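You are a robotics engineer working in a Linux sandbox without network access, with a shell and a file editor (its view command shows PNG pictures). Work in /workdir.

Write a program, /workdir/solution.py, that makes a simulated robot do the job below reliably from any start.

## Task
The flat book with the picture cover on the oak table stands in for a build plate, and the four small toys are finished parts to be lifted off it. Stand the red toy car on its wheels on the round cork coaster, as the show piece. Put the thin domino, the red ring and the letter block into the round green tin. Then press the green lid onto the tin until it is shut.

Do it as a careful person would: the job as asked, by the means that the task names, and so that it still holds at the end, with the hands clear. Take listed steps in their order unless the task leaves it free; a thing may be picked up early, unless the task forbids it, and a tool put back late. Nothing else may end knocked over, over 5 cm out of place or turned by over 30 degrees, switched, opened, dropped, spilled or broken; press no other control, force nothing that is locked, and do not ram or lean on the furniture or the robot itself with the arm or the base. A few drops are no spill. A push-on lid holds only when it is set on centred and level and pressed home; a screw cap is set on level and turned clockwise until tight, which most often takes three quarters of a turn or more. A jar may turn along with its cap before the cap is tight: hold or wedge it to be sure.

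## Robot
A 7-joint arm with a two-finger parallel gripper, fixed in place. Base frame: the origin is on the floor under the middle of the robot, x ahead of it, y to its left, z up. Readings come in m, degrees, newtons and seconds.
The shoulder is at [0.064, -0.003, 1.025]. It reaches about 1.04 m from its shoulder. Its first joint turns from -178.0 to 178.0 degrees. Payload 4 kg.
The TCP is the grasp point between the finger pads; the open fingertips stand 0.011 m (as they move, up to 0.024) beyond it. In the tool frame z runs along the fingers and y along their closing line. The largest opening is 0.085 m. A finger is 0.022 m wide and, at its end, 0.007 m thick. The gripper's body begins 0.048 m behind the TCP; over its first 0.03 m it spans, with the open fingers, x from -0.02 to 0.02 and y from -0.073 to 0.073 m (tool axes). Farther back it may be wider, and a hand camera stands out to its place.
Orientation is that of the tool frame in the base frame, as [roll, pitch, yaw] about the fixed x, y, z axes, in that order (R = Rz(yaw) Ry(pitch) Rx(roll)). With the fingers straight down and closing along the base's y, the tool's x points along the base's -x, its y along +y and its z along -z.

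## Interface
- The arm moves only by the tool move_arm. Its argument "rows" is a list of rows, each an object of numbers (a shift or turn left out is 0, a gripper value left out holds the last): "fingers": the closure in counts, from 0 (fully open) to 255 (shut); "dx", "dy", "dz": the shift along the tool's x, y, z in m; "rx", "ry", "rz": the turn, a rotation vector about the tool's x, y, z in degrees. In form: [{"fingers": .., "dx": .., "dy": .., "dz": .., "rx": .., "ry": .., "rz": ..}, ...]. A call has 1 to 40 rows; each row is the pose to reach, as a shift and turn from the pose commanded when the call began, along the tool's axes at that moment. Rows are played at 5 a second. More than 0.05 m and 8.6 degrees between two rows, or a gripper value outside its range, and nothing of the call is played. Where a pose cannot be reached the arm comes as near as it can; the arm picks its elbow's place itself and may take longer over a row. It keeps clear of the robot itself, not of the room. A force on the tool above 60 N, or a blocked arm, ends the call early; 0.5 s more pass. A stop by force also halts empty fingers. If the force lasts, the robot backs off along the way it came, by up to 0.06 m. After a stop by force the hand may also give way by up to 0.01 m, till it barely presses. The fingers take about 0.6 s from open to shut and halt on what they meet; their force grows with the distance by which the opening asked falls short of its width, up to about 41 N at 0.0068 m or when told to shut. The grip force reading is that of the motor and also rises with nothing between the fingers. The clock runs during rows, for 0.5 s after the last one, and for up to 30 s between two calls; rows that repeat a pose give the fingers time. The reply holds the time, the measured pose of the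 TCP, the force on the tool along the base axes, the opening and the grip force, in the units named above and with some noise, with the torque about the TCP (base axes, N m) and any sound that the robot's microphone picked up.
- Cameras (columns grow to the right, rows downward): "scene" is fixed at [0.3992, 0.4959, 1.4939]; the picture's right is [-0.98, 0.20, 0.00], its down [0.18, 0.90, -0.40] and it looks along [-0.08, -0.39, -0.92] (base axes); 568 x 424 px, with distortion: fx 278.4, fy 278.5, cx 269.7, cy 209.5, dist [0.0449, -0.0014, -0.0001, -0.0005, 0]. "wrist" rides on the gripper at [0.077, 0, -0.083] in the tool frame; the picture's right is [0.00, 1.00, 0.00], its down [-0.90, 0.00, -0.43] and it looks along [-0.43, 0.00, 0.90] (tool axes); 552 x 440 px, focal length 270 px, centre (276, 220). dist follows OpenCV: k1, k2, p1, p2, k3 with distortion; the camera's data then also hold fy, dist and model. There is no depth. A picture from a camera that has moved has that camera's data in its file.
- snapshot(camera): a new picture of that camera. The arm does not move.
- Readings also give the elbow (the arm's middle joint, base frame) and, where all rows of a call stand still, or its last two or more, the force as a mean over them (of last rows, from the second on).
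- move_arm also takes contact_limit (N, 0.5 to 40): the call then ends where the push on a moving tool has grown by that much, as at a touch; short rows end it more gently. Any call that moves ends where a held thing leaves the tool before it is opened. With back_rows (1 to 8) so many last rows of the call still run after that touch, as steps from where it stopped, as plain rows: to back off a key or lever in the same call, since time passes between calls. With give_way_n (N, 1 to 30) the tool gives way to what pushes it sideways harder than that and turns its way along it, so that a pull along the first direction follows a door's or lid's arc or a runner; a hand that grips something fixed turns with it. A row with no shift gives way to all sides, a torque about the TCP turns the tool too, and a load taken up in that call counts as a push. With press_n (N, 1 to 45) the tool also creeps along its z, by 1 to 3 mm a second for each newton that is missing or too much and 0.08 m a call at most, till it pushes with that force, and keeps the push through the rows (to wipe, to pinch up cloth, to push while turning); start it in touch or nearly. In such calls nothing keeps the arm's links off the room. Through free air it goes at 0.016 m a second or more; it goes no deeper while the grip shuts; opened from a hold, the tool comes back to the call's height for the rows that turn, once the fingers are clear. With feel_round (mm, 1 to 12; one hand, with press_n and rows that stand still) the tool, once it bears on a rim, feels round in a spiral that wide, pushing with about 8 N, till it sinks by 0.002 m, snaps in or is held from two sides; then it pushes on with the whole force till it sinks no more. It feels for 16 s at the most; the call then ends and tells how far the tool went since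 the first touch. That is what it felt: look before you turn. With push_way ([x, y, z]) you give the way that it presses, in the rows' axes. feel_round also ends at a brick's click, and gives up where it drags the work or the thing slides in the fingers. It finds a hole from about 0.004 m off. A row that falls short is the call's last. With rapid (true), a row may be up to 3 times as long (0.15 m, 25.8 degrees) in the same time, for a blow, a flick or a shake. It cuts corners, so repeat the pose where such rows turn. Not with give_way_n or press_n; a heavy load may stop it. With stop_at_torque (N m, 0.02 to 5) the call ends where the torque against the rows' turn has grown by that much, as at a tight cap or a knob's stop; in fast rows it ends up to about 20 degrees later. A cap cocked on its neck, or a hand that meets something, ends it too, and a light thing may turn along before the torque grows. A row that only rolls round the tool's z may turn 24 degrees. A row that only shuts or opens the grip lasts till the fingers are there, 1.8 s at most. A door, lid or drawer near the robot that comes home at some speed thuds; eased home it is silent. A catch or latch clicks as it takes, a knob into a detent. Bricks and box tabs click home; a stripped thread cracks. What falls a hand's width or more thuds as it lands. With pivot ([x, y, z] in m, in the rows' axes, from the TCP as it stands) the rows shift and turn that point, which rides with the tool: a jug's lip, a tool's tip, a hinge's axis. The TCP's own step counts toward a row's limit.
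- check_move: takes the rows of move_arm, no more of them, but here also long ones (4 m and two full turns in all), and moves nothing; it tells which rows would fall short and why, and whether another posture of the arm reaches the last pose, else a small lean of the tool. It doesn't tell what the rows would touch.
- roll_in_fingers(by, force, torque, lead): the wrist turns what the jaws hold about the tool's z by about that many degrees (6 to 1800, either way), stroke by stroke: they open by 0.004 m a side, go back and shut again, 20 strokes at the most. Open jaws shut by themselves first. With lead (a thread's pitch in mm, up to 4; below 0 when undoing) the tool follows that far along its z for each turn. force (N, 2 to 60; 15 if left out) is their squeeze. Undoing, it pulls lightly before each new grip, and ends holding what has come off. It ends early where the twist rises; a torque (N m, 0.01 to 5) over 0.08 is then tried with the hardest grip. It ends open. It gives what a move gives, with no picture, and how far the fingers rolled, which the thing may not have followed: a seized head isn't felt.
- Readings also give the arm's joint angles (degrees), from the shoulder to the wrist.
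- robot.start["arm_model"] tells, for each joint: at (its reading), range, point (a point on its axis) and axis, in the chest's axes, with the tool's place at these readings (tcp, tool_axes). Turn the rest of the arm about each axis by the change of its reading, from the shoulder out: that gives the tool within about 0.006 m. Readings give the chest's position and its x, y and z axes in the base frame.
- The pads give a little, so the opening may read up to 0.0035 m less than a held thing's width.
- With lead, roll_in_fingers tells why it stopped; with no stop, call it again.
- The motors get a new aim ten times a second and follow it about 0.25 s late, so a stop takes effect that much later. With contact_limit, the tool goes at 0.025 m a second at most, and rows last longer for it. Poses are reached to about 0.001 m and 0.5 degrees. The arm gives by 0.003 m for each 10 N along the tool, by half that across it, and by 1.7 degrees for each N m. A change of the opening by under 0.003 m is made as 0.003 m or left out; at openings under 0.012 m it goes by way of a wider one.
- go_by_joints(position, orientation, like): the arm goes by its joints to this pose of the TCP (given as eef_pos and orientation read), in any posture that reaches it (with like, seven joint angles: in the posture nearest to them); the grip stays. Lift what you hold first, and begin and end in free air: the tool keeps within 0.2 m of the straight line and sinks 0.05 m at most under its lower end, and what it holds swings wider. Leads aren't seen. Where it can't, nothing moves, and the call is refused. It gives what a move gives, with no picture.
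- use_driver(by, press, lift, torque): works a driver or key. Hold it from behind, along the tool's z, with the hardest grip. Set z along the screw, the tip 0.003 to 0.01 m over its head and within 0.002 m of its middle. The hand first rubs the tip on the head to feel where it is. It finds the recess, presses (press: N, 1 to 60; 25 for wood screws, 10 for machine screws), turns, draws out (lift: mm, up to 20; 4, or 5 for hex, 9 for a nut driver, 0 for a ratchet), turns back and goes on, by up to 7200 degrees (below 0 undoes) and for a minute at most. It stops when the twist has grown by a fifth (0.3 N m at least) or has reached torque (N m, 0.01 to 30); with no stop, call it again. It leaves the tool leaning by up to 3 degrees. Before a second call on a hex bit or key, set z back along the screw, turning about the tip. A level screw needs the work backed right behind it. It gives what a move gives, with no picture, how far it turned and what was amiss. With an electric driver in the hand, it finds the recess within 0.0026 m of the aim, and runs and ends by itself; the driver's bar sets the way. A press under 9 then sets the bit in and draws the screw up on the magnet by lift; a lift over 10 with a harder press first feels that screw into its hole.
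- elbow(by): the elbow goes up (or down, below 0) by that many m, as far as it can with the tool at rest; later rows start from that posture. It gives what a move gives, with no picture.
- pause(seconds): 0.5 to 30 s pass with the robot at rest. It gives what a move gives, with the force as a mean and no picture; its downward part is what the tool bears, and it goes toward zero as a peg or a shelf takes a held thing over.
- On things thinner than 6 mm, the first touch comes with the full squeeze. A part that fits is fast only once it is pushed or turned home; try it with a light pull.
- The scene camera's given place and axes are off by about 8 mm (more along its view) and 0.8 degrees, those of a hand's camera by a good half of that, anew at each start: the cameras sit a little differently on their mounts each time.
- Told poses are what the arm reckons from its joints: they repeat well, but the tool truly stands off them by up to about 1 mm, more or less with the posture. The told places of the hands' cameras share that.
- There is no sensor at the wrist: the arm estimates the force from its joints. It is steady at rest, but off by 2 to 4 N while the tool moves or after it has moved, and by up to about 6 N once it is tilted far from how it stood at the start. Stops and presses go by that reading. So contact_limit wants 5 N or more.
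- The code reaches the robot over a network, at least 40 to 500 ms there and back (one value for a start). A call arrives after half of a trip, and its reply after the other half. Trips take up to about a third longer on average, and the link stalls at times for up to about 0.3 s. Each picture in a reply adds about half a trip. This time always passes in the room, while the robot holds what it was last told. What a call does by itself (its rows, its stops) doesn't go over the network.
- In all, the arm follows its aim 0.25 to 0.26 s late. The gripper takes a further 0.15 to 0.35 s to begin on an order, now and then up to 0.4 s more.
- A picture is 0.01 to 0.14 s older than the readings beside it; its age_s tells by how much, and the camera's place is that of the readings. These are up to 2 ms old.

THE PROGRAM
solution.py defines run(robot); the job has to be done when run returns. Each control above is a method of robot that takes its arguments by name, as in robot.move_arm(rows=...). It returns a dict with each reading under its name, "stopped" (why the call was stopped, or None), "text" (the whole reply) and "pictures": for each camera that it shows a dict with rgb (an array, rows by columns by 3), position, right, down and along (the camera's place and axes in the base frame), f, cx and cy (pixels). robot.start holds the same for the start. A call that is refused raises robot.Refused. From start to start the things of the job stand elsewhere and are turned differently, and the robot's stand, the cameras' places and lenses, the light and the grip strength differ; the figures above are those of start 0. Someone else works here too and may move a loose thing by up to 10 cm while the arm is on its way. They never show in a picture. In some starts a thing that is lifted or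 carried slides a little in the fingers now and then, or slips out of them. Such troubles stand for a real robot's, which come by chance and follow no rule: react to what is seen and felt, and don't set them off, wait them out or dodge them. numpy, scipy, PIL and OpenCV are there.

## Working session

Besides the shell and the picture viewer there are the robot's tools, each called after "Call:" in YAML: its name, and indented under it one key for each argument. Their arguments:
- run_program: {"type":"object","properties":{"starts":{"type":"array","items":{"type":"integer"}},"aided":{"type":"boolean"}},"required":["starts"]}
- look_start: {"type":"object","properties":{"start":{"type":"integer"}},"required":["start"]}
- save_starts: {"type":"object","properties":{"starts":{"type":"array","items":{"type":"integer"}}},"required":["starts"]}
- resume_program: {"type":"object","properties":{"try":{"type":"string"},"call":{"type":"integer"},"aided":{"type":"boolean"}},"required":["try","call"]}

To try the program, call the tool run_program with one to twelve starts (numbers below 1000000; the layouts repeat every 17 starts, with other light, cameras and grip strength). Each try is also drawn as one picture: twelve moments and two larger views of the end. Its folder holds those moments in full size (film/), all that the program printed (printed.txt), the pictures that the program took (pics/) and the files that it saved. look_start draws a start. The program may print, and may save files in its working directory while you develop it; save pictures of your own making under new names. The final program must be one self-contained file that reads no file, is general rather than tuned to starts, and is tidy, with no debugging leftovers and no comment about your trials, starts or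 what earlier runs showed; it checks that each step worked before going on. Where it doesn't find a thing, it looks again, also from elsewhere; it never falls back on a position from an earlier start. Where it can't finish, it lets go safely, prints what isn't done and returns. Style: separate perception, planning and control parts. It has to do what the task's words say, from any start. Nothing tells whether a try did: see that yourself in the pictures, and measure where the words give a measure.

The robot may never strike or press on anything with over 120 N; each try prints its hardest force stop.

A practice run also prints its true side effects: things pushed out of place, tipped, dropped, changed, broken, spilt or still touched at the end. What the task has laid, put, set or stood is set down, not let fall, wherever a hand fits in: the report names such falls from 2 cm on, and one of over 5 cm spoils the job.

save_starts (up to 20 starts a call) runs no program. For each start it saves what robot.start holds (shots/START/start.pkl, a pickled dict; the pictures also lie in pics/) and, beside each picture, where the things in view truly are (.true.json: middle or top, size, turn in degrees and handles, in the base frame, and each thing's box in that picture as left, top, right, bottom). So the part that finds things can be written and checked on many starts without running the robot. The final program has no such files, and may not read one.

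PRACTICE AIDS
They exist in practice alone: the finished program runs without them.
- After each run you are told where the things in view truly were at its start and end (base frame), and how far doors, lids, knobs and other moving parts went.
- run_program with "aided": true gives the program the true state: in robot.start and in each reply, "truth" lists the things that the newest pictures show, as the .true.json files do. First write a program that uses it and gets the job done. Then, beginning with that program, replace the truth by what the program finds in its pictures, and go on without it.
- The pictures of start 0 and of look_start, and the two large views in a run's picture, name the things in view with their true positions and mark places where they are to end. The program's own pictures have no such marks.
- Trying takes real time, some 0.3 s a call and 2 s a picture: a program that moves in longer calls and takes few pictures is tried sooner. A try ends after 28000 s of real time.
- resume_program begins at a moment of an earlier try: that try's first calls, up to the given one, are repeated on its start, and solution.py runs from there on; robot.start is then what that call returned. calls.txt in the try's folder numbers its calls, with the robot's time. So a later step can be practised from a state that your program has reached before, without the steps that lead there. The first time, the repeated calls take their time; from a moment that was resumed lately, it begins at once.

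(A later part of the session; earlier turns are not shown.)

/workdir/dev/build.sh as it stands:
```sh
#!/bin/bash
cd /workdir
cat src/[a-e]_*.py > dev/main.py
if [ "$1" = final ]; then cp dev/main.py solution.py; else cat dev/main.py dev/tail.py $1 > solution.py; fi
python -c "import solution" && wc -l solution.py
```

View /workdir/runs/031_start104/film.png

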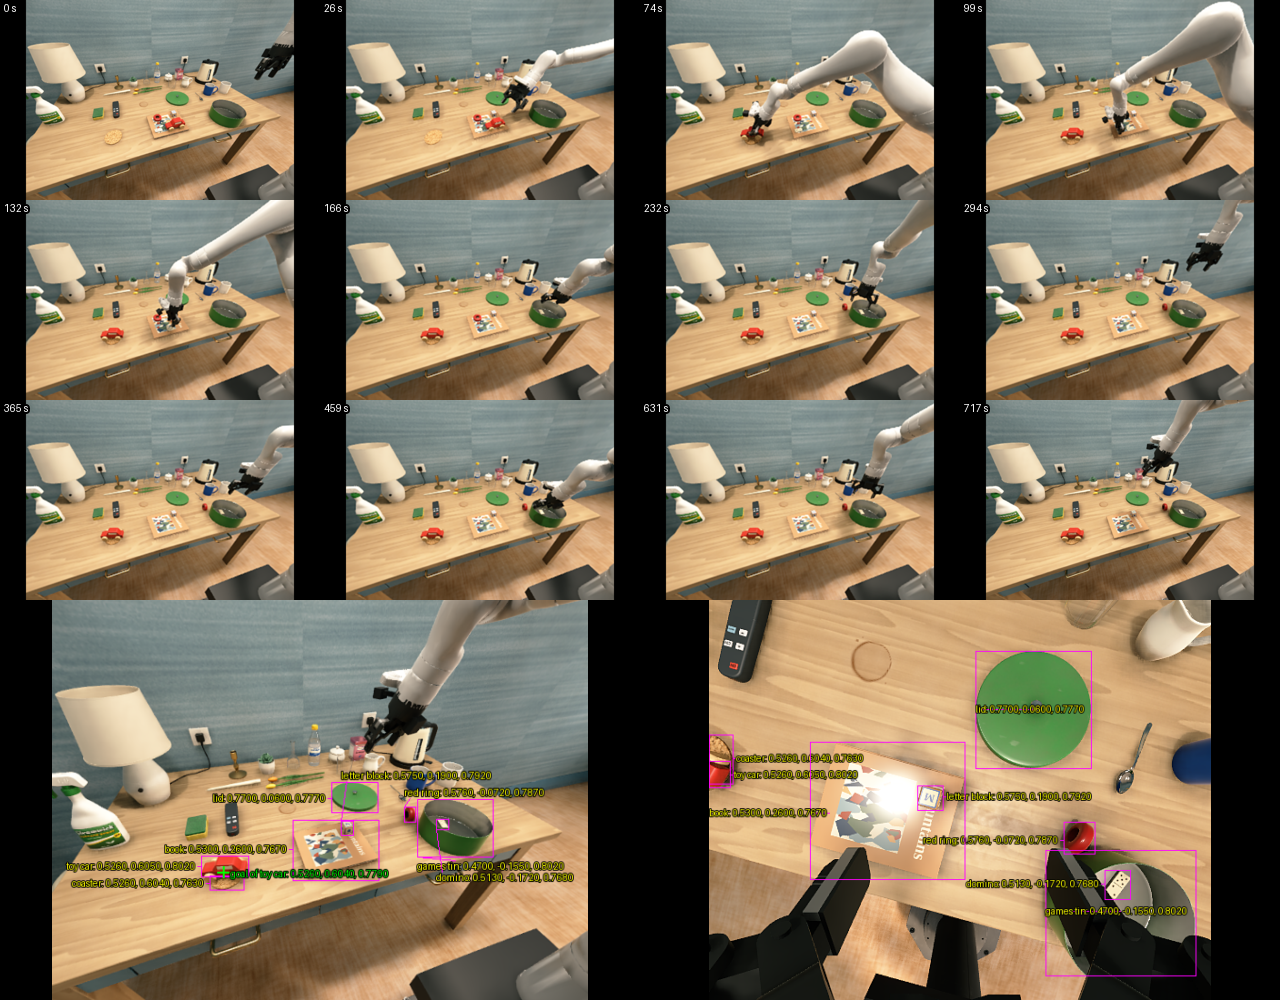

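```bash
cd /workdir && cat src/b_perc.py
```

```text
# ======================================================================================
# Perception
# ======================================================================================

class View:
    """A picture of the wrist camera, with the geometry to go between it and the room."""

    def __init__(self, picture, tool, opening, mount_error):
        self.rgb = np.asarray(picture["rgb"], np.uint8)
        self.told = Pose.of_camera(picture)
        self.focal = np.array([picture["f"], picture.get("fy", picture["f"])], float)
        self.middle = np.array([picture["cx"], picture["cy"]], float)
        self.fingers = [tool.apply(part) for part in finger_parts(opening)]
        self.remount(mount_error)

    def remount(self, mount_error):
        """Take the camera to sit off its told place by this shift and turn."""
        self.camera = self.told @ Pose.level(np.zeros(3)).nudged(mount_error)
        self.clear = np.ones(self.rgb.shape[:2], np.uint8)
        for part in self.fingers:
            self.hide(part)

    def project(self, points):
        local = (np.asarray(points) - self.camera.position) @ self.camera.axes
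        return local[..., :2] / np.maximum(local[..., 2:], 1e-3) * self.focal + self.middle

    def on_level(self, pixels, z):
        """Where the rays through these pixels meet the level plane at height z."""
        flat = (np.asarray(pixels, float) - self.middle) / self.focal
        rays = np.concatenate([flat, np.ones_like(flat[..., :1])], -1) @ self.camera.axes.T
        reach = (z - self.camera.position[2]) / np.minimum(rays[..., 2:], -0.05)
        return self.camera.position + reach * rays

    def field(self):
        """The middle of the part of the table that is in view, and how far that part reaches."""
        middle = self.on_level(self.middle, TABLE_TOP)
        return middle, float(np.linalg.norm(middle - self.camera.position))

    def pixel_size(self, point):
        depth = (point - self.camera.position) @ self.camera.axes[:, 2]
        return max(depth, 0.02) / self.focal[0]

    def hide(self, points):
        """Mark what lies behind the convex body with these corners as not to be seen."""
        corners = np.clip(self.project(points), -5000, 5000).round().astype(np.int32)
        cv2.fillConvexPoly(self.clear, cv2.convexHull(corners), 0)

    def is_clear(self, pixels):
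        return sample(self.clear, pixels, cv2.INTER_NEAREST) > 0

    def read(self, channel, points):
        """A channel's values at these points of the room, NaN where they can't be seen."""
        pixels = self.project(points)
        return np.where(self.is_clear(pixels), sample(getattr(self, channel), pixels), np.nan)

    @cached_property
    def _logs(self):
        return np.log(cv2.GaussianBlur(self.rgb.astype(np.float32), (0, 0), 0.6) + 14.0)

    @cached_property
    def brightness(self):
        return self._logs.mean(axis=2)

    @property
    def usual_brightness(self):
        return float(np.median(self.brightness[self.clear > 0]))

    @cached_property
    def red_light(self):
        return self._logs[..., 0].copy()

    @cached_property
    def redness(self):
        return self._logs[..., 0] - self._logs[..., 1]

    @cached_property
    def red_paint(self):
        """From 0 on wood and paper to 1 on red paint, whatever the shading."""
        return np.clip((self.redness - 0.3) / 0.55, 0.0, 1.0)

    @cached_property
    def green_paint(self):
        return np.clip((0.15 - self.redness) / 0.5, 0.0, 1.0)

    @cached_property
    def blueness(self):
        return self._logs[..., 2] - self._logs[..., 0]

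    @cached_property
    def colour(self):
        return np.dstack([self.brightness, 2.0 * self.redness, self.blueness])


def sample(image, pixels, interpolation=cv2.INTER_LINEAR):
    """An image's values at a list or a grid of pixel places; 0 outside of it."""
    grid = np.asarray(pixels, np.float32)
    if grid.ndim == 2:
        return sample(image, grid[None], interpolation)[0]
    return cv2.remap(image, np.ascontiguousarray(grid), None, interpolation)


def ray_meeting(first, first_pixels, second, second_pixels):
    """The heights at which pairs of rays come closest, and the level gaps that remain there."""
    low, high = ((first.on_level(first_pixels, z) - second.on_level(second_pixels, z))[:, :2]
                 for z in (0.0, 1.0))
    slope = high - low
    heights = -np.sum(low * slope, axis=1) / (np.sum(slope * slope, axis=1) + 1e-12)
    return heights, low + heights[:, None] * slope


def matched_details(views):
    """For pairs of views, the pixels of details near the table's top that both show."""
    sift = cv2.SIFT_create(nfeatures=1500, contrastThreshold=0.015)
    details = []
    for view in views:
        keys, descriptors = sift.detectAndCompute(
            cv2.cvtColor(view.rgb, cv2.COLOR_RGB2GRAY),
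            cv2.erode(view.clear, np.ones((15, 15), np.uint8)))
        if len(keys) >= 10:
            details.append((view, np.array([key.pt for key in keys]) - 0.25, descriptors))
    pairs = []
    for (one, one_at, one_looks), (two, two_at, two_looks) in itertools.combinations(details, 2):
        matches = [best for best, rival in cv2.BFMatcher().knnMatch(one_looks, two_looks, k=2)
                   if best.distance < 0.8 * rival.distance]
        one_at = one_at[[match.queryIdx for match in matches]]
        two_at = two_at[[match.trainIdx for match in matches]]
        heights, gaps = ray_meeting(one, one_at, two, two_at)
        sound = (np.linalg.norm(gaps, axis=1) < 0.02) & (abs(heights - TABLE_TOP) < 0.07)
        if sound.sum() >= 8:
            pairs.append((one, one_at[sound], two, two_at[sound]))
    return pairs


def estimate_mount_error(views):
    """How the camera truly sits on the hand, as a shift and a turn from its told place.

    It is the place for which the rays to one detail from different views meet best.
    Also returns the number of matched details that it rests on.
    """
    pairs = matched_details(views)

    def misses(mount_error):
        for view in views:
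            view.remount(mount_error)
        gaps = [ray_meeting(*pair)[1].ravel() / 0.001 * min(1.0, np.sqrt(40 / len(pair[1])))
                for pair in pairs]
        return np.concatenate(gaps + [mount_error[:3] / 0.004, mount_error[3:] / 0.008])

    mount_error = least_squares(misses, np.zeros(6), loss="cauchy", x_scale=0.001).x
    misses(mount_error)
    return mount_error, sum(len(pair[1]) for pair in pairs)


# How far a fit may stray from its guess: shifts along x, y, z and turns (radians) about them.
ON_TABLE = np.array([0.02, 0.02, 0.0005, 1e-4, 1e-4, 0.3])
LYING_LEVEL = np.array([0.02, 0.02, 0.006, 1e-4, 1e-4, 0.3])
NEARLY_LEVEL = np.array([0.02, 0.02, 0.01, 0.05, 0.05, 0.3])
PROPPED_UP = np.array([0.02, 0.02, 0.01, 0.3, 0.3, 0.3])

PERCHED = 0.045     # about how high over the table a toy lies that has fallen onto another


class Shape:
    """What a thing looks like. Its origin is the middle of its foot, x runs along its length."""

    name = ""
    radius = 0.0            # of the upright cylinder that holds it
    height = 0.0
    channel = "colour"      # the channel of a view in which its edges show best
    edge_step = 0.06        # the least change of that channel that counts as an edge
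    plan = ()               # convex outlines in one level plane, to find it from above
    bodies = ()             # convex bodies whose silhouettes give its exact pose
    polarities = ()         # per body 1 if the channel falls outward, -1 if it rises; () if either
    bodies_merge = False    # whether they form one silhouette together
    other_looks = ()        # the shapes that it shows when it lies otherwise
    yaws = (0,)             # the turns that look different from above
    rests = (0.008,)        # about how high over the table its foot may be
    freedom = LYING_LEVEL
    most_tilt = 0           # by how much it may rest aslant on something
    cell = 0.001            # the resolution at which to search for it
    slack = 0.0007          # how far off its outline an edge may lie
    least_support = 0.55    # the part of its visible outline that has to show as an edge
    least_seen = 0.5        # the part of its outline that has to be in sight

    @property
    def envelope(self):
        """The corners of a convex body that holds it."""
        return np.vstack([circle(self.radius, z, count=24) for z in (0.0, self.height)])

    def has_its_look(self, view, pose):
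        raise NotImplementedError


def typical(values, percentile=50):
    """The median, or another percentile, of the values that could be seen."""
    values = values[np.isfinite(values)]
    return float(np.percentile(values, percentile)) if len(values) >= 3 else np.nan


def spread(values):
    return typical(values, 85) - typical(values, 15)


class Car(Shape):
    name = "toy car"
    radius, height = 0.066, 0.062
    channel, edge_step, polarities = "red_paint", 0.25, (1, 1)
    plan = (rectangle(0.116, 0.036, 0.04),)
    bodies = tuple(
        np.array([(x, side * 0.0168, z) for x, z in profile for side in (-1, 1)])
        for profile in (
            [(-0.0612, 0.013), (-0.0612, 0.033), (-0.0445, 0.039), (0.0255, 0.039),
             (0.0612, 0.028), (0.0612, 0.013)],
            [(-0.0445, 0.039), (-0.0335, 0.0603), (0.0125, 0.0603), (0.0255, 0.039)]))
    bodies_merge = True
    envelope = np.vstack([rectangle(0.11, 0.066, z) for z in (0.0, 0.034)] + list(bodies))
    wheels = rectangle(0.072, 0.049)
    yaws = range(0, 180, 6)
    most_tilt = 24
    cell = 0.002
    least_support = 0.5

    def has_its_look(self, view, pose):
        spine = [(x, y, 0.04) for x in np.linspace(-0.05, 0.05, 11) for y in (-0.008, 0, 0.008)]
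        return typical(view.read("red_paint", pose.apply(spine)), 45) > 0.3


class Ring(Shape):
    name = "red ring"
    radius, height = 0.029, 0.022
    channel, edge_step, polarities = "red_paint", 0.25, (1,)
    plan = (circle(0.0284, 0.013), circle(0.014, 0.013))
    bodies = (np.vstack([circle(0.0204 + 0.008 * np.cos(a), 0.011 + 0.0105 * np.sin(a), count=48)
                         for a in np.radians(np.arange(-75, 76, 15))]),)
    rests = (0.008, PERCHED)
    cell = 0.0015

    def has_its_look(self, view, pose):
        """Its wall is red all round, and its hole is not."""
        wall = view.read("redness", pose.apply(circle(0.022, 0.016, count=24)))
        hole = view.read("redness", pose.apply(np.vstack([circle(r, 0.011, count=12)
                                                          for r in (0.003, 0.007)])))
        return typical(wall, 75) > max(0.6, typical(hole, 15) + 0.4) and typical(wall, 25) > 0.25


class DominoBack(Shape):
    """The domino when it lies face down: a plain, cream oblong."""
    radius, height = 0.026, 0.008
    plan = (rectangle(0.0475, 0.0236, height),)
    bodies = plan
    yaws = range(0, 180, 6)
    slack = 0.001
    least_support, least_seen = 0.82, 0.8

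    def has_its_look(self, view, pose):
        face = pose.apply([(x, y, self.height) for x in np.linspace(-0.02, 0.02, 11)
                           for y in np.linspace(-0.008, 0.008, 5)])
        redness, blueness, brightness = (
            view.read(channel, face) for channel in ("redness", "blueness", "brightness"))
        return (-0.06 < typical(redness) < 0.14 and -0.45 < typical(blueness) < 0.02
                and spread(blueness) < 0.17 and spread(brightness) < 0.3
                and typical(brightness, 5) > view.usual_brightness - 0.3)


class Domino(Shape):
    name = "domino"
    radius, height = DominoBack.radius, DominoBack.height
    other_looks = (DominoBack(),)
    pips = np.array([(0.0113, 0.0), (0.0057, 0.0056), (0.0057, -0.0056), (0.0169, 0.0056),
                     (0.0169, -0.0056), (-0.0066, -0.0056), (-0.0178, 0.0056)]) * [1, -1]
    channel, edge_step, polarities = "brightness", 0.04, (1,) + (-1,) * len(pips)
    plan = (rectangle(0.047, 0.0232, height), *(circle(0.0017, 0.008, pip, 12) for pip in pips))
    bodies = plan
    yaws = range(0, 360, 6)
    rests = (0.008, PERCHED)
    least_support = 0.42

    def has_its_look(self, view, pose):
        """Its pips are dark, and its two halves are of one hue."""
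        depths = [typical(view.read("brightness", pose.apply(circle(0.004, self.height, pip, 8))))
                  - view.read("brightness", pose.apply([(*pip, self.height)]))[0]
                  for pip in self.pips]
        hues = [typical(view.read("blueness", pose.apply(circle(0.0075, self.height, (x, 0), 24))))
                for x in (-0.012, 0.012)]
        return np.sum(np.array(depths) > 0.07) >= 6 and abs(hues[0] - hues[1]) < 0.38


class BlockBack(Shape):
    """The letter block when it lies upside down: a cube with a plain, wooden top."""

    radius, height = 0.024, 0.034
    plan = (rectangle(0.033, 0.033, height - 0.001),)
    bodies = (np.vstack([*plan, rectangle(0.033, 0.033, 0.001)]), *plan)
    yaws = range(0, 90, 6)
    rests = (0.004,)
    slack = 0.0014
    least_support, least_seen = 0.82, 0.8

    def has_its_look(self, view, pose):
        face = pose.apply([(x, y, self.height)
                           for x, y in itertools.product(np.linspace(-0.012, 0.012, 7), repeat=2)])
        redness, blueness = (view.read(channel, face) for channel in ("redness", "blueness"))
        return 0.0 < typical(redness) < 0.45 and typical(blueness) < -0.3 and spread(blueness) < 0.2


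class Block(Shape):
    name = "letter block"
    radius, height = BlockBack.radius, BlockBack.height
    other_looks = (BlockBack(),)
    channel, edge_step, polarities = "red_light", 0.04, (-1, 1)
    plan = (rectangle(0.0294, 0.0294, height), rectangle(0.0254, 0.0254, height))
    bodies = plan
    yaws = range(0, 90, 6)
    least_support = 0.62

    def has_its_look(self, view, pose):
        """Each of its faces has a dark frame round a cream field."""
        contrasts = []
        for yaw in (0, 90, 180, 270):
            side = pose @ Pose.level(np.zeros(3), yaw)
            frame, field = (side.apply([(x, y, self.height) for y in np.linspace(-0.008, 0.008, 7)])
                            for x in (0.0137, 0.0102))
            contrasts.append(typical(view.read("red_light", field) - view.read("red_light", frame)))
        hue = typical(view.read("redness", pose.apply(circle(0.0102, self.height))))
        return np.sum(np.array(contrasts) > 0.12) >= 3 and -0.08 < hue < 0.3


class Coaster(Shape):
    name = "coaster"
    radius, height = 0.05, 0.006
    plan = (circle(radius, height),)
    bodies = plan
    rests, freedom = (0.0,), ON_TABLE
    cell, slack = 0.002, 0.0015
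    least_support, least_seen = 0.65, 0.25

    def has_its_look(self, view, pose):
        """Cork is speckled, but all of one hue, and more orange than the wood round it."""
        rings = [pose.apply(circle(r, self.height, count=round(r * 1800)))
                 for r in np.arange(0.02, 0.046, 0.005)]
        speckle = typical(np.concatenate([abs(np.diff(view.read("brightness", r))) for r in rings]))
        cork = view.read("blueness", np.vstack(rings))
        wood = view.read("blueness", pose.apply(circle(0.063)))
        return (speckle > 0.018 and 0.1 < typical(view.read("redness", np.vstack(rings))) < 0.6
                and spread(cork) < 0.35 and typical(cork) < typical(wood) - 0.07)


class Tin(Shape):
    name = "tin"
    radius, height = 0.098, 0.085
    floor, wall = 0.004, 0.003
    plan = (circle(0.097, height, count=144),)
    bodies = plan
    rests, freedom = (0.0,), ON_TABLE
    cell, slack = 0.002, 0.0018
    least_support, least_seen = 0.72, 0.4

    def has_its_look(self, view, pose):
        """Its inside is bare, grey metal."""
        inside = pose.apply(np.vstack([circle(r, self.height) for r in (0.06, 0.075, 0.09)]))
        shade = typical(view.read("brightness", inside)) - view.usual_brightness
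        return -0.25 < typical(view.read("redness", inside), 70) < 0.18 and shade > -1.0


class Lid(Shape):
    name = "lid"
    radius, height = 0.101, 0.034
    top = 0.015
    channel, edge_step, polarities = "green_paint", 0.2, (1,)
    plan = (circle(0.1, 0.013),)
    bodies = (np.vstack([circle(r, z, count=144)
                         for r, z in ((0.1, 0.0), (0.1, 0.0127), (0.0987, top))]),)
    seat = 0.072    # the height of its foot over the tin's, when it is on
    rests, freedom = (0.0, seat + 0.005), NEARLY_LEVEL
    most_tilt = 35
    cell, slack = 0.002, 0.0015
    least_support, least_seen = 0.75, 0.4

    def has_its_look(self, view, pose):
        face = np.vstack([circle(r, self.top) for r in (0.04, 0.06, 0.08)])
        return typical(view.read("redness", pose.apply(face))) < -0.25


CAR, RING, DOMINO, BLOCK = Car(), Ring(), Domino(), Block()
COASTER, TIN, LID = Coaster(), Tin(), Lid()


@dataclass(frozen=True, eq=False)
class Sighting:
    pose: Pose
    support: float   # the part of the visible outline that shows as an edge
    seen: float      # the part of the outline that is in sight

    @property
    def merit(self):
        """How well it fits. A pose aslant or up on something is rare, so it counts for less."""
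        is_rare = self.pose.tilt > 6 or self.pose.position[2] > TABLE_TOP + 0.025
        return (self.support - 0.15 * is_rare) * self.seen ** 0.3


def walk_outline(corners, spacing):
    """Points along a convex hull in a plane: corner pairs, the mix between them, and normals."""
    order = cv2.convexHull(corners.astype(np.float32), returnPoints=False).ravel()
    following = np.roll(order, -1)
    sides = corners[following] - corners[order]
    lengths = np.linalg.norm(sides, axis=1) + 1e-9
    ends = np.cumsum(lengths)
    count = int(np.clip(ends[-1] / spacing, 6, 400))
    way = (np.arange(count) + 0.5) * ends[-1] / count
    side = np.searchsorted(ends, way)
    mix = (1.0 - (ends[side] - way) / lengths[side])[:, None]
    normals = sides[side][:, ::-1] * [1, -1] / lengths[side, None]
    return order[side], following[side], mix, normals


def silhouette(shape, pose, view):
    """Points of a shape (in its own frame) that lie on its outline, and their pixel normals."""
    corners = [view.project(pose.apply(body)) for body in shape.bodies]
    points, normals = [], []
    for index, body in enumerate(shape.bodies):
        start, end, mix, outward = walk_outline(corners[index], 2.5)
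        along = body[start] * (1 - mix) + body[end] * mix
        outside = np.ones(len(along), bool)
        if shape.bodies_merge:
            probes = view.project(pose.apply(along)) + outward
            for other in corners[:index] + corners[index + 1:]:
                hull = cv2.convexHull(other.astype(np.float32))
                outside &= [cv2.pointPolygonTest(hull, tuple(p), False) < 0 for p in probes]
        points.append(along[outside])
        normals.append(outward[outside] * (shape.polarities[index] if shape.polarities else 1))
    return np.vstack(points), np.vstack(normals)


def edge_offsets(shape, view, pixels, normals, span):
    """How far along each normal the likeliest edge lies, in pixels; NaN where there is none."""
    steps = np.arange(-span - 1.5, span + 1.6, 0.5)
    lines = pixels[:, None] + steps[None, :, None] * normals[:, None]
    across = normals[:, None, ::-1] * [1, -1]
    profile = np.atleast_3d(sum(sample(getattr(view, shape.channel), lines + side * across)
                                for side in (-1, 0, 1)) / 3)
    change = profile[:, :-4] - profile[:, 4:]
    strength = change[..., 0] if shape.polarities else np.linalg.norm(change, axis=2)
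    clear = view.is_clear(lines)
    before, middle, after = strength[:, :-2], strength[:, 1:-1], strength[:, 2:]
    is_edge = (middle >= before) & (middle > after) & (middle > shape.edge_step)
    is_edge &= clear[:, :-6] & clear[:, 6:]
    places = steps[3:-3]
    merit = np.where(is_edge, middle * np.exp(-0.5 * (places / (0.7 * span)) ** 2), 0.0)
    rows, best = np.arange(len(pixels)), merit.argmax(axis=1)
    bend = (before - 2 * middle + after)[rows, best]
    fine = 0.25 * (before - after)[rows, best] / np.minimum(bend, -1e-6)
    return np.where(is_edge[rows, best], places[best] + fine, np.nan)


def outline_edges(shape, pose, view, span):
    """The outline's points in sight, their normals, their edges' offsets, and the part in sight."""
    points, normals = silhouette(shape, pose, view)
    pixels = view.project(pose.apply(points))
    seen = view.is_clear(pixels - 2 * normals) & view.is_clear(pixels + 2 * normals)
    offsets = edge_offsets(shape, view, pixels, normals, span)
    return points[seen], normals[seen], offsets[seen], seen.mean()


def fit(shape, guess, views, freedom, doubt=0.004):
    """Move a guessed pose until the shape's outline lies on edges in all of these views.

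    Blur and glare make an outline look wider or narrower, so each view's swell is fitted too.
    """
    leeway = np.concatenate([freedom, np.full(len(views), 0.5)])
    change = np.zeros(len(leeway))
    for shrink in (1.0, 1.0, 0.5, 0.25, 0.0):
        pose, ties = guess.nudged(change[:6]), []
        for view in views:
            span = max(2.0, round(min(shrink * doubt / view.pixel_size(pose.position), 40.0)))
            points, normals, offsets, _ = outline_edges(shape, pose, view, span)
            found = np.isfinite(offsets)
            points, normals = points[found], normals[found]
            aims = np.sum(view.project(pose.apply(points)) * normals, axis=1) + offsets[found]
            ties.append((view, points, normals, aims, 0.3 * span))
        count = sum(len(tie[1]) for tie in ties)
        if count < 10:
            break

        def misses(trial):
            moved, parts = guess.nudged(trial[:6]), [trial / leeway]
            for (view, points, normals, aims, scale), swell in zip(ties, trial[6:]):
                miss = np.sum(view.project(moved.apply(points)) * normals, axis=1) + swell - aims
                softened = np.sign(miss) * scale * np.sqrt(np.log1p((miss / scale) ** 2))
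                parts.append(softened * np.sqrt(80.0 * len(views) / count))
            return np.concatenate(parts)

        change = least_squares(misses, change, x_scale=leeway, max_nfev=15).x
    pose = guess.nudged(change[:6])
    tolerance = max(1.1, shape.slack / views[-1].pixel_size(pose.apply(shape.plan[0][0])))
    _, _, offsets, seen = outline_edges(shape, pose, views[-1], max(3.0, round(tolerance + 1.5)))
    on_edge = abs(offsets - np.clip(change[-1], -1.0, 1.0)) < tolerance
    return Sighting(pose, float(on_edge.mean()) if len(on_edge) else 0.0, seen)


def fit_resting(shape, guess, views, doubt=0.004):
    """Fit a shape as it usually lies, or else aslant, where that fits clearly better."""
    usual = fit(shape, Pose.level(guess.position, guess.yaw), views, shape.freedom, doubt)
    if guess.tilt > 6:
        starts = [guess]
    elif shape.most_tilt and 0.2 < usual.support < 0.75:
        middle = Pose.level(shape.height / 2 * UP)
        starts = [usual.pose @ middle @ Pose(np.zeros(3), turn("x", roll)) @ middle.inverse()
                  for roll in (-15, 0, 15)]
    else:
        return usual
    aslant = [fit(shape, start, views, PROPPED_UP, doubt) for start in starts]
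    return max([usual] + [sighting for sighting in aslant
                          if 6 < sighting.pose.tilt < shape.most_tilt and sighting.support > 0.65],
               key=lambda sighting: sighting.merit)


def outline_shows(shape, sighting):
    return sighting.support >= shape.least_support and sighting.seen >= shape.least_seen


def edge_directions(image, edge_step):
    """Per pixel a complex number with twice the edge's direction, of size 1 at a clear edge."""
    image = cv2.GaussianBlur(image, (0, 0), 0.7)
    across, down = cv2.Sobel(image, cv2.CV_32F, 1, 0), cv2.Sobel(image, cv2.CV_32F, 0, 1)
    slope = np.atleast_3d(across + 1j * down)
    return (slope ** 2).sum(axis=2) / ((abs(slope) ** 2).sum(axis=2) + (2.5 * edge_step) ** 2)


def plan_template(shape, yaw, size):
    """The shape's plan as edge directions round pixel (0, 0), and the weight of each pixel."""
    directions, weights = np.zeros((size, size), np.complex64), np.zeros((size, size), np.float32)
    for outline in shape.plan:
        corners = (outline @ turn("z", yaw).T)[:, :2] / shape.cell
        start, end, mix, normals = walk_outline(corners, 0.7)
        columns, rows = (corners[start] * (1 - mix) + corners[end] * mix).round().astype(int).T
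        np.add.at(directions, (rows, columns), (normals[:, 0] + 1j * normals[:, 1]) ** 2)
        np.add.at(weights, (rows, columns), 1.0)
    return directions / weights.sum(), weights / weights.sum()


def propose(shape, view, foot, within, count=3):
    """Rough poses within a distance of foot, where the plan matches the view seen from above."""
    size = fft.next_fast_len(int(2 * (within + shape.radius) / shape.cell) + 4)
    offsets = np.stack(np.meshgrid(*[(np.arange(size) - size // 2) * shape.cell] * 2), axis=-1)
    plane = np.dstack([offsets + foot[:2], np.full((size, size), foot[2] + shape.plan[0][0, 2])])
    pixels = view.project(plane)
    clear = cv2.erode(view.is_clear(pixels).astype(np.uint8), np.ones((5, 5))).astype(np.float32)
    field = edge_directions(sample(getattr(view, shape.channel), pixels), shape.edge_step)
    field, clear = fft.fft2((field * clear).astype(np.complex64)), fft.rfft2(clear)
    best, best_yaw = np.zeros((size, size)), np.zeros((size, size))
    for yaw in shape.yaws:
        directions, weights = plan_template(shape, yaw, size)
        match = fft.ifft2(field * fft.fft2(directions).conj()).real
        seen = fft.irfft2(clear * fft.rfft2(weights).conj(), (size, size))
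        score = np.where(seen > 0.8 * shape.least_seen, match / np.sqrt(np.maximum(seen, 0.1)), 0.0)
        best_yaw[score > best] = yaw
        best = np.maximum(best, score)
    best[np.linalg.norm(offsets, axis=-1) > within] = 0.0
    is_peak = (best == ndimage.maximum_filter(best, int(0.02 / shape.cell))) & (best > 0.15)
    peaks = sorted(zip(*np.nonzero(is_peak)), key=lambda peak: -best[peak])
    return [Pose.level(at_height(plane[peak], foot[2]), best_yaw[peak]) for peak in peaks[:count]]


def candidates(shape, view, near=None, within=None, last_seen=None):
    """Sightings within a distance of a place, or else anywhere in view, credible or not."""
    if near is None:
        near, within = view.field()
    guesses = [guess for rest in shape.rests
               for guess in propose(shape, view, at_height(near, TABLE_TOP + rest), within)]
    if shape is CAR:
        guesses += [guess @ Pose.level(np.zeros(3), 180) for guess in guesses]
    if last_seen is not None and view.is_clear(view.project([last_seen.position])).all():
        guesses.append(last_seen)
    doubt = 0.012 if shape in (CAR, LID) else 2.5 * shape.cell
    return [fit_resting(shape, guess, [view], doubt) for guess in guesses]


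def is_credible(shape, view, sighting):
    return (sighting.pose.position[2] < TABLE_TOP + max(shape.rests) + 0.028
            and outline_shows(shape, sighting) and shape.has_its_look(view, sighting.pose))


def find(shape, views, near=None, within=None, last_seen=None):
    """The pose of a shape as one of these views shows it best, or None."""
    for look in (shape, *shape.other_looks):
        sightings = [sighting for view in views
                     for sighting in candidates(look, view, near, within, last_seen)
                     if is_credible(look, view, sighting)]
        if sightings:
            return max(sightings, key=lambda sighting: sighting.merit).pose
    return None


def refine(shape, pose, views):
    """The pose near this one that fits all of these views at once, or None."""
    for look in (shape, *shape.other_looks):
        sighting = fit_resting(look, pose, views)
        if outline_shows(look, sighting):
            return sighting.pose
    return None
```

```bash
cd /workdir && cat dev/pics.py dev/mkhook.py dev/tail.py dev/drop.py dev/summ.py; ls runs/031_start104/pics | sed -n 40,70p | tr '\n' ' '; sed -n 25,50p runs/031_start110/calls.txt | tr '\n' ';'; echo; sed -n 25,50p runs/031_start112/calls.txt | tr '\n' ';'
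```

```text
from load import *
# usage: pics.py run:i,j,k ... ; draws the poses that were found
ims=[]; cols=3
for a in sys.argv[1:]:
    if a.isdigit(): cols=int(a); continue
    run,idx=a.split(':'); L=load_log(run)
    for i in map(int,idx.split(',')):
        l=L[i]; v=view_of(l,l['mount']); im=v.rgb.copy()
        for n,near,w,p in l.get('finds',[]):
            if p: draw(v,[s for s in NAMES.values() if s.name==n][0],Pose(*p),im)
        cv2.putText(im,f"{run[-10:]}:{i} {l['tag'][-34:]}",(5,16),0,0.5,(255,255,0),1); ims.append(im)
sheet(ims,'dev/v.png',cols)
from load import *
# usage: mkhook.py run pic body.py ; writes dev/hook.py, which restores the job's state as at that picture and runs body(job)
L=load_log(sys.argv[1]); i=int(sys.argv[2]); T={}
for l in L[:i+1]:
    for n,near,w,p in l.get('finds',[]):
        if p: T[n]=(p[0].tolist(),p[1].tolist())
open('dev/hook.py','w').write(f'''
def _run(robot):
    job = Job(robot); job.mount_error = np.array({L[i]['mount'].tolist()}); job.is_calibrated = True
    job.places = {{s: Pose(np.array(p[0]), np.array(p[1])) for s in _NAMES for n, p in {T}.items() if n == s.name}}
    body(job)
'''+open(sys.argv[3]).read())


# ---- development logging ----
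import pickle, time, sys as _sys, traceback
_LOG, _TXT = [], []
class _Spy:
    def __init__(s, robot):
        s.r = robot; s.start = dict(robot.start); s.Refused = robot.Refused; s.last = robot.start
        if 'wrist' not in s.start.get('pictures', {}): s.start['pictures'] = robot.snapshot(camera='wrist')['pictures']
    def _tag(s):
        f = _sys._getframe(2); names = []
        while f:
            if isinstance(f.f_locals.get('self'), Job) and f.f_code.co_name not in ('survive', 'accomplish', 'look', 'look_past_load'):
                sh = f.f_locals.get('shape') or f.f_locals.get('toy')
                names.append(f.f_code.co_name + (':' + sh.name.split()[-1] if isinstance(sh, Shape) else ''))
            f = f.f_back
        return '>'.join(names[::-1])
    def __getattr__(s, name):
        def call(**kw):
            tag = s._tag()
            r = getattr(s.r, name)(**kw)
            if name == 'snapshot':
                _LOG.append(dict(pictures={c: dict(p, rgb=cv2.imencode('.png', np.asarray(p['rgb']))[1]) for c, p in r['pictures'].items()}, truth=r.get('truth', []), state={k: v for k, v in s.last.items() if k not in ('pictures', 'truth')}, tag=tag, mount=_JOB[0].mount_error.copy()))
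                _TXT.append(f'PIC {len(_LOG) - 1} {tag}')
            else:
                s.last = r
                ex = [l for l in r['text'].split('\n') if l.split(':')[0] not in ('clock', 'eef_pos', 'orientation', 'force', 'wrist_torque', 'width', 'finger_force', 'joint angles', 'elbow', 'chest position', 'chest axes', "joints allow a turn about the tool's z of")]
                t = Pose.of_tool(r)
                _TXT.append(f"{r['clock']:6.1f} {tag} n{len(kw.get('rows', []))} {' '.join(f'{k}={v}' for k, v in kw.items() if k in ('contact_limit', 'press_n', 'feel_round'))} p={r['eef_pos']} h={heading_of(t):.1f} t={t.tilt:.1f} F={r['force']} w={r['width']} {ex or ''}")
            return r
        return call
def _fmt(p): return 'None' if p is None else f'{p.position.round(4).tolist()} yaw {p.yaw:.1f} tilt {p.tilt:.1f}'
_NAMES = {CAR: 'toy car', RING: 'red ring', DOMINO: 'domino', BLOCK: 'letter block', COASTER: 'coaster', TIN: 'games tin', LID: 'lid'}
def _truth(shape):
    for t in _LOG[-1]['truth']:
        if t['name'] == _NAMES.get(shape) and 'size' in t and not (shape is LID and t['size'][0] < 0.19):
            return np.array(t['centre']) - UP * {CAR: 0.036}.get(shape, shape.height / 2), t['yaw'], t['tilt']
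def _err(shape, p):
    t = _truth(shape)
    if t is None: return ''
    if p is None: return f' TRUE {t[0].round(3).tolist()} {t[1]} {t[2]}'
    return f' err {((p.position - t[0]) * 1000).round(1).tolist()} tyaw {t[1]} ttilt {t[2]}'
_find, _fit, _init, _run, _print, _JOB = find, fit, Job.__init__, run, print, []
def find(shape, views, near=None, within=None, last_seen=None):
    t = time.time(); p = _find(shape, views, near, within, last_seen)
    _LOG[-1].setdefault('finds', []).append((shape.name, near, within, p and (p.position, p.axes)))
    _TXT.append(f'   find {shape.name} {_fmt(p)}{_err(shape, p)} ({time.time() - t:.1f}s)')
    return p
def fit(shape, guess, views, *a, **k):
    s = _fit(shape, guess, views, *a, **k)
    if isinstance(_sys._getframe(1).f_locals.get('self'), Job):
        _TXT.append(f'   fit{len(views)} {shape.name} {_fmt(s.pose)} sup {s.support:.2f} seen {s.seen:.2f} guess {_fmt(guess)}{_err(shape, s.pose)}')
    return s
_refine = refine
def refine(shape, pose, views):
    p = _refine(shape, pose, views); _TXT.append(f'   fit2 {shape.name} {_fmt(p)} {"UNREFINED" if p is None else ""}{_err(shape, p)}')
    return p
def _new_init(self, robot):
    _JOB[:] = [self]; _init(self, robot)
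Job.__init__ = _new_init
def print(*a):
    _TXT.append('*** ' + ' '.join(map(str, a))); _print(*a)
def run(robot):
    try:
        _run(_Spy(robot))
    except Exception:
        _TXT.append(traceback.format_exc()); raise
    finally:
        pickle.dump(_LOG, open('log.pkl', 'wb')); open('log.txt', 'w').write('\n'.join(_TXT) + '\n')

# ---- practice only: let go of each thing once, at an awkward spot on its way ----
MODE = 'any'
_dropped, _rng = set(), []
_play = Arm._play
def _thing(name):
    for l in _LOG[::-1]:
        for t in l['truth']:
            if t['name'] == name and 'size' in t: return t
def _new_play(self, goal, pace, **options):
    job = _JOB[0]
    if not _rng: _rng.append(np.random.default_rng(int(np.asarray(self.robot.start['pictures']['wrist']['rgb']).sum()) % 100000))
    rng = _rng[0]
    if job.load and job.load.shape not in _dropped and level_distance(goal.position, self.tool.position) > 0.06:
        shape = job.load.shape
        poses = self.planner.steps(self.tool, goal, 0.002)
        feet = np.array([(p @ job.load.grip).position for p in poses])
        if MODE == 'any':
            ok = np.array([level_distance(f, job.places[TIN].position) for f in feet]) > TIN.radius + (0.5 if shape is LID else 0.8) * shape.radius
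            hit = np.zeros(len(feet), bool)
            if ok.any(): hit[rng.choice(np.nonzero(ok)[0])] = True
        elif MODE == 'edge' and shape is not LID:
            b = _thing('book'); half = np.array(b['size'][:2]) / 2
            local = (feet - b['centre']) @ turn('z', b['yaw'])
            out = (abs(local[:, :2]) - half).max(axis=1)
            hit = out > rng.uniform(0.2, 0.6) * shape.radius
        elif shape is CAR:
            hit = np.array([min(level_distance(f, job.places[t].position) for t in TOYS if t in job.places) for f in feet]) < rng.uniform(0.03, 0.07)
        else:
            hit = np.array([level_distance(f, job.places[TIN].position) for f in feet]) < TIN.radius + rng.uniform(0.7, 1.6) * shape.radius
        if hit.any():
            _dropped.add(shape)
            _play(self, poses[hit.argmax()], pace)
            print('DROP', shape.name, feet[hit.argmax()].round(3))
            self.held_width = None
            self._set_fingers(job.load.hold.width + 0.015); self._set_fingers(0)
            raise Slip('let go for practice')
    return _play(self, goal, pace, **options)
Arm._play = _new_play

import sys,glob,re
# usage: summ.py prefix ; short account of each run's log
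for f in sorted(glob.glob(f'runs/{sys.argv[1]}/log.txt')):
    L=open(f).read().split('\n'); pic='';out=[]
    for l in L:
        if l.startswith('PIC'): pic=l[4:]; continue
        if l.startswith('***') and 'Done:' not in l: out.append(f'  [{pic.split()[0]}] {l}')
        elif 'find' in l[:8] and ' None' in l and not re.search(r'(stand_car>has_moved|survey)',pic): out.append(f'  miss {pic} {l[8:60]}')
        elif 'heard' in l: out.append('  '+l.split()[1]+' '+re.sub('.*heard','heard',l))
        elif 'stopped' in l and 'as much as was asked' not in l or 'Error' in l or 'short' in l: out.append('  '+l[:330])
        m=re.search(r'err \[(.*?)\]',l)
        if m and 'survey' not in pic:
            e=[float(x) for x in m.group(1).split(',')]
            if (e[0]**2+e[1]**2)**.5>(2.2 if 'fit' in l[:8] else 5) or abs(e[2])>(4 if 'fit' in l[:8] else 9): out.append(f'  off {pic} {l[3:22]} {e}')
    print(f.split('/')[1],'pics',pic.split()[0]); print('\n'.join(out))
077_wrist.png 081_wrist.json 081_wrist.png 083_wrist.json 083_wrist.png 089_wrist.json 089_wrist.png 096_wrist.json 096_wrist.png 106_wrist.json 106_wrist.png 114_wrist.json 114_wrist.png 116_wrist.json 116_wrist.png 119_wrist.json 119_wrist.png 124_wrist.json 124_wrist.png 133_wrist.json 133_wrist.png 136_wrist.json 136_wrist.png 138_wrist.json 138_wrist.png 140_wrist.json 140_wrist.png 146_wrist.json 146_wrist.png 155_wrist.json 155_wrist.png 25 61.1 s snapshot;26 63.3 s move_arm;27 64.9 s move_arm;28 66.1 s move_arm;29 70.5 s move_arm;30 71.5 s move_arm;31 71.6 s snapshot;32 73.8 s move_arm;33 74.8 s move_arm;34 75.0 s snapshot;35 76.5 s move_arm;36 78.3 s move_arm;37 79.3 s move_arm;38 84.7 s move_arm;39 85.7 s move_arm;40 87.0 s move_arm;41 88.6 s move_arm;42 89.9 s move_arm;43 91.1 s move_arm;44 92.5 s move_arm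;45 96.2 s move_arm;46 96.3 s snapshot;47 101.2 s move_arm;48 102.2 s move_arm;49 102.3 s snapshot;50 103.6 s move_arm;
25 63.1 s move_arm;26 65.2 s move_arm;27 66.3 s move_arm;28 70.8 s move_arm;29 71.8 s move_arm;30 72.0 s snapshot;31 74.2 s move_arm;32 75.6 s move_arm;33 75.8 s snapshot;34 77.7 s move_arm;35 79.5 s move_arm;36 80.6 s move_arm;37 86.1 s move_arm;38 87.1 s move_arm;39 88.9 s move_arm;40 90.4 s move_arm;41 91.6 s move_arm;42 92.9 s move_arm;43 94.5 s move_arm;44 98.1 s move_arm;45 98.3 s snapshot;46 102.5 s move_arm;47 103.5 s move_arm;48 103.7 s snapshot;49 105.0 s move_arm;50 108.2 s move_arm;
```

```bash
cd /workdir && cp solution.py dev/final_v1.py && dev/build.sh
```

```text
1576 solution.py
```

Call:
run_program:
  starts: [104,110,112]
  aided: true

```text
start 104: the program ran to its end; ended at 370 s after 202 calls; force stops 0; side effects: none; picture: runs/032_start104/film.png
truly, at the start (base frame, m): toy car middle [0.48, 0.225, 0.811], turned 90.0 degrees; coaster middle [0.526, 0.604, 0.763], turned -99.0 degrees; red ring middle [0.575, 0.31, 0.786], turned 90.0 degrees; games tin middle [0.47, -0.155, 0.802], turned -29.0 degrees; letter block middle [0.575, 0.19, 0.792], turned 90.0 degrees; domino middle [0.48, 0.335, 0.779], turned 90.0 degrees
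truly, at the end (base frame, m): toy car middle [0.525, 0.603, 0.802], turned 74.0 degrees; coaster middle [0.526, 0.604, 0.763], turned -99.0 degrees; games tin middle [0.472, -0.156, 0.802], turned -29.0 degrees; book middle [0.53, 0.26, 0.767], turned 90.0 degrees; lid middle [0.472, -0.156, 0.848], turned 65.0 degrees
truly, parts that move: rear axle of the toy car turns from 0 (shut) to 360 (open) degrees: -0 at the start, -1.3 to -0 on the way, -1.3 at the end; front axle of the toy car turns from 0 (shut) to 360 (open) degrees: -0 at the start, -0.5 to 0.9 on the way, 0.4 at the end; remote power key slides from 0 (shut) to 2 (open) mm: -0 at the start, -0 to -0 on the way, -0 at the end; remote louder key slides from 0 (shut) to 2 (open) mm: -0 at the start, -0 to -0 on the way, -0 at the end; right table drawer slides from 0 (shut) to 330 (open) mm: 0 at the start, 0 to 0 on the way, 0 at the end; left table drawer slides from 0 (shut) to 330 (open) mm: 0 at the start, 0 to 0 on the way, 0 at the end; remote channel key slides from 0 (shut) to 2 (open) mm: -0 at the start, -0 to -0 on the way, -0 at the end; remote quieter key slides from 0 (shut) to 2 (open) mm: -0 at the start, -0 to -0 on the way, -0 at the end
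Setback: the lid does not snap home.
Setback: the lid does not snap home.
Done: the car stands on the coaster, and the toys are in the shut tin.

start 110: the program ran to its end; ended at 388 s after 210 calls; force stops 0; side effects: none; picture: runs/032_start110/film.png
truly, at the start (base frame, m): toy car middle [0.43, 0.225, 0.811], turned 90.0 degrees; coaster middle [0.535, 0.717, 0.763], turned -177.0 degrees; red ring middle [0.525, 0.31, 0.786], turned 90.0 degrees; games tin middle [0.447, -0.143, 0.802], turned -18.0 degrees; letter block middle [0.525, 0.19, 0.792], turned 90.0 degrees; domino middle [0.43, 0.335, 0.779], turned 90.0 degrees; rear axle of the toy car middle [0.43, 0.189, 0.791], turned to -0.0 degrees (shut 0.0, open 360.0); front axle of the toy car middle [0.43, 0.261, 0.791], turned to -0.0 degrees (shut 0.0, open 360.0); book middle [0.48, 0.26, 0.767], turned 90.0 degrees
truly, at the end (base frame, m): toy car middle [0.536, 0.718, 0.802], turned 62.0 degrees; coaster middle [0.535, 0.717, 0.763], turned -177.0 degrees; games tin middle [0.448, -0.144, 0.802], turned -18.0 degrees; book middle [0.48, 0.26, 0.767], turned 90.0 degrees; lid middle [0.448, -0.144, 0.848], turned 64.0 degrees; teaspoon middle [0.69, -0.14, 0.767], turned 170.0 degrees
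truly, parts that move: rear axle of the toy car turns from 0 (shut) to 360 (open) degrees: -0 at the start, -0 to 6.3 on the way, 6.3 at the end; front axle of the toy car turns from 0 (shut) to 360 (open) degrees: -0 at the start, -0 to 9.1 on the way, 9.1 at the end; remote power key slides from 0 (shut) to 2 (open) mm: -0 at the start, -0 to -0 on the way, -0 at the end; right table drawer slides from 0 (shut) to 330 (open) mm: 0 at the start, 0 to 0 on the way, 0 at the end; remote louder key slides from 0 (shut) to 2 (open) mm: -0 at the start, -0 to -0 on the way, -0 at the end; left table drawer slides from 0 (shut) to 330 (open) mm: 0 at the start, 0 to 0 on the way, 0 at the end; remote channel key slides from 0 (shut) to 2 (open) mm: -0 at the start, -0 to -0 on the way, -0 at the end; remote mute key slides from 0 (shut) to 2 (open) mm: -0 at the start, -0 to -0 on the way, -0 at the end
Setback: the thing slipped out of the fingers.
Setback: the thing slipped out of the fingers.
Setback: something is in the way of the fingers at the red ring.
Done: the car stands on the coaster, and the toys are in the shut tin.

start 112: the program ran to its end; ended at 364 s after 198 calls; force stops 0; side effects: none; picture: runs/032_start112/film.png
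truly, at the start (base frame, m): toy car middle [0.38, 0.225, 0.811], turned 90.0 degrees; coaster middle [0.461, 0.71, 0.763], turned 156.0 degrees; red ring middle [0.475, 0.31, 0.786], turned 90.0 degrees; games tin middle [0.434, 0.025, 0.802], turned 1.0 degrees; letter block middle [0.475, 0.19, 0.792], turned 90.0 degrees; domino middle [0.38, 0.335, 0.779], turned 90.0 degrees; rear axle of the toy car middle [0.38, 0.189, 0.791], turned to -0.0 degrees (shut 0.0, open 360.0)
truly, at the end (base frame, m): toy car middle [0.461, 0.713, 0.802], turned 73.0 degrees; coaster middle [0.461, 0.71, 0.763], turned 156.0 degrees; games tin middle [0.435, 0.025, 0.802], turned 1.0 degrees; lid middle [0.435, 0.025, 0.848], turned 90.0 degrees; book middle [0.43, 0.26, 0.767], turned 90.0 degrees; teaspoon middle [0.64, -0.14, 0.767], turned 170.0 degrees
truly, parts that move: rear axle of the toy car turns from 0 (shut) to 360 (open) degrees: -0 at the start, -1.4 to 12 on the way, 12 at the end; kettle lid turns from 0 (shut) to 82 (open) degrees: -0 at the start, -0 to -0 on the way, -0 at the end; front axle of the toy car turns from 0 (shut) to 360 (open) degrees: -0 at the start, -3.1 to 6.1 on the way, 6.1 at the end; remote power key slides from 0 (shut) to 2 (open) mm: -0 at the start, -0 to -0 on the way, -0 at the end; remote louder key slides from 0 (shut) to 2 (open) mm: -0 at the start, -0 to -0 on the way, -0 at the end; remote channel key slides from 0 (shut) to 2 (open) mm: -0 at the start, -0 to -0 on the way, -0 at the end; right table drawer slides from 0 (shut) to 330 (open) mm: 0 at the start, 0 to 0 on the way, 0 at the end; left table drawer slides from 0 (shut) to 330 (open) mm: 0 at the start, 0 to 0 on the way, 0 at the end
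Setback: something is in the way over the coaster.
Setback: the thing slipped out of the fingers.
Done: the car stands on the coaster, and the toys are in the shut tin.
```

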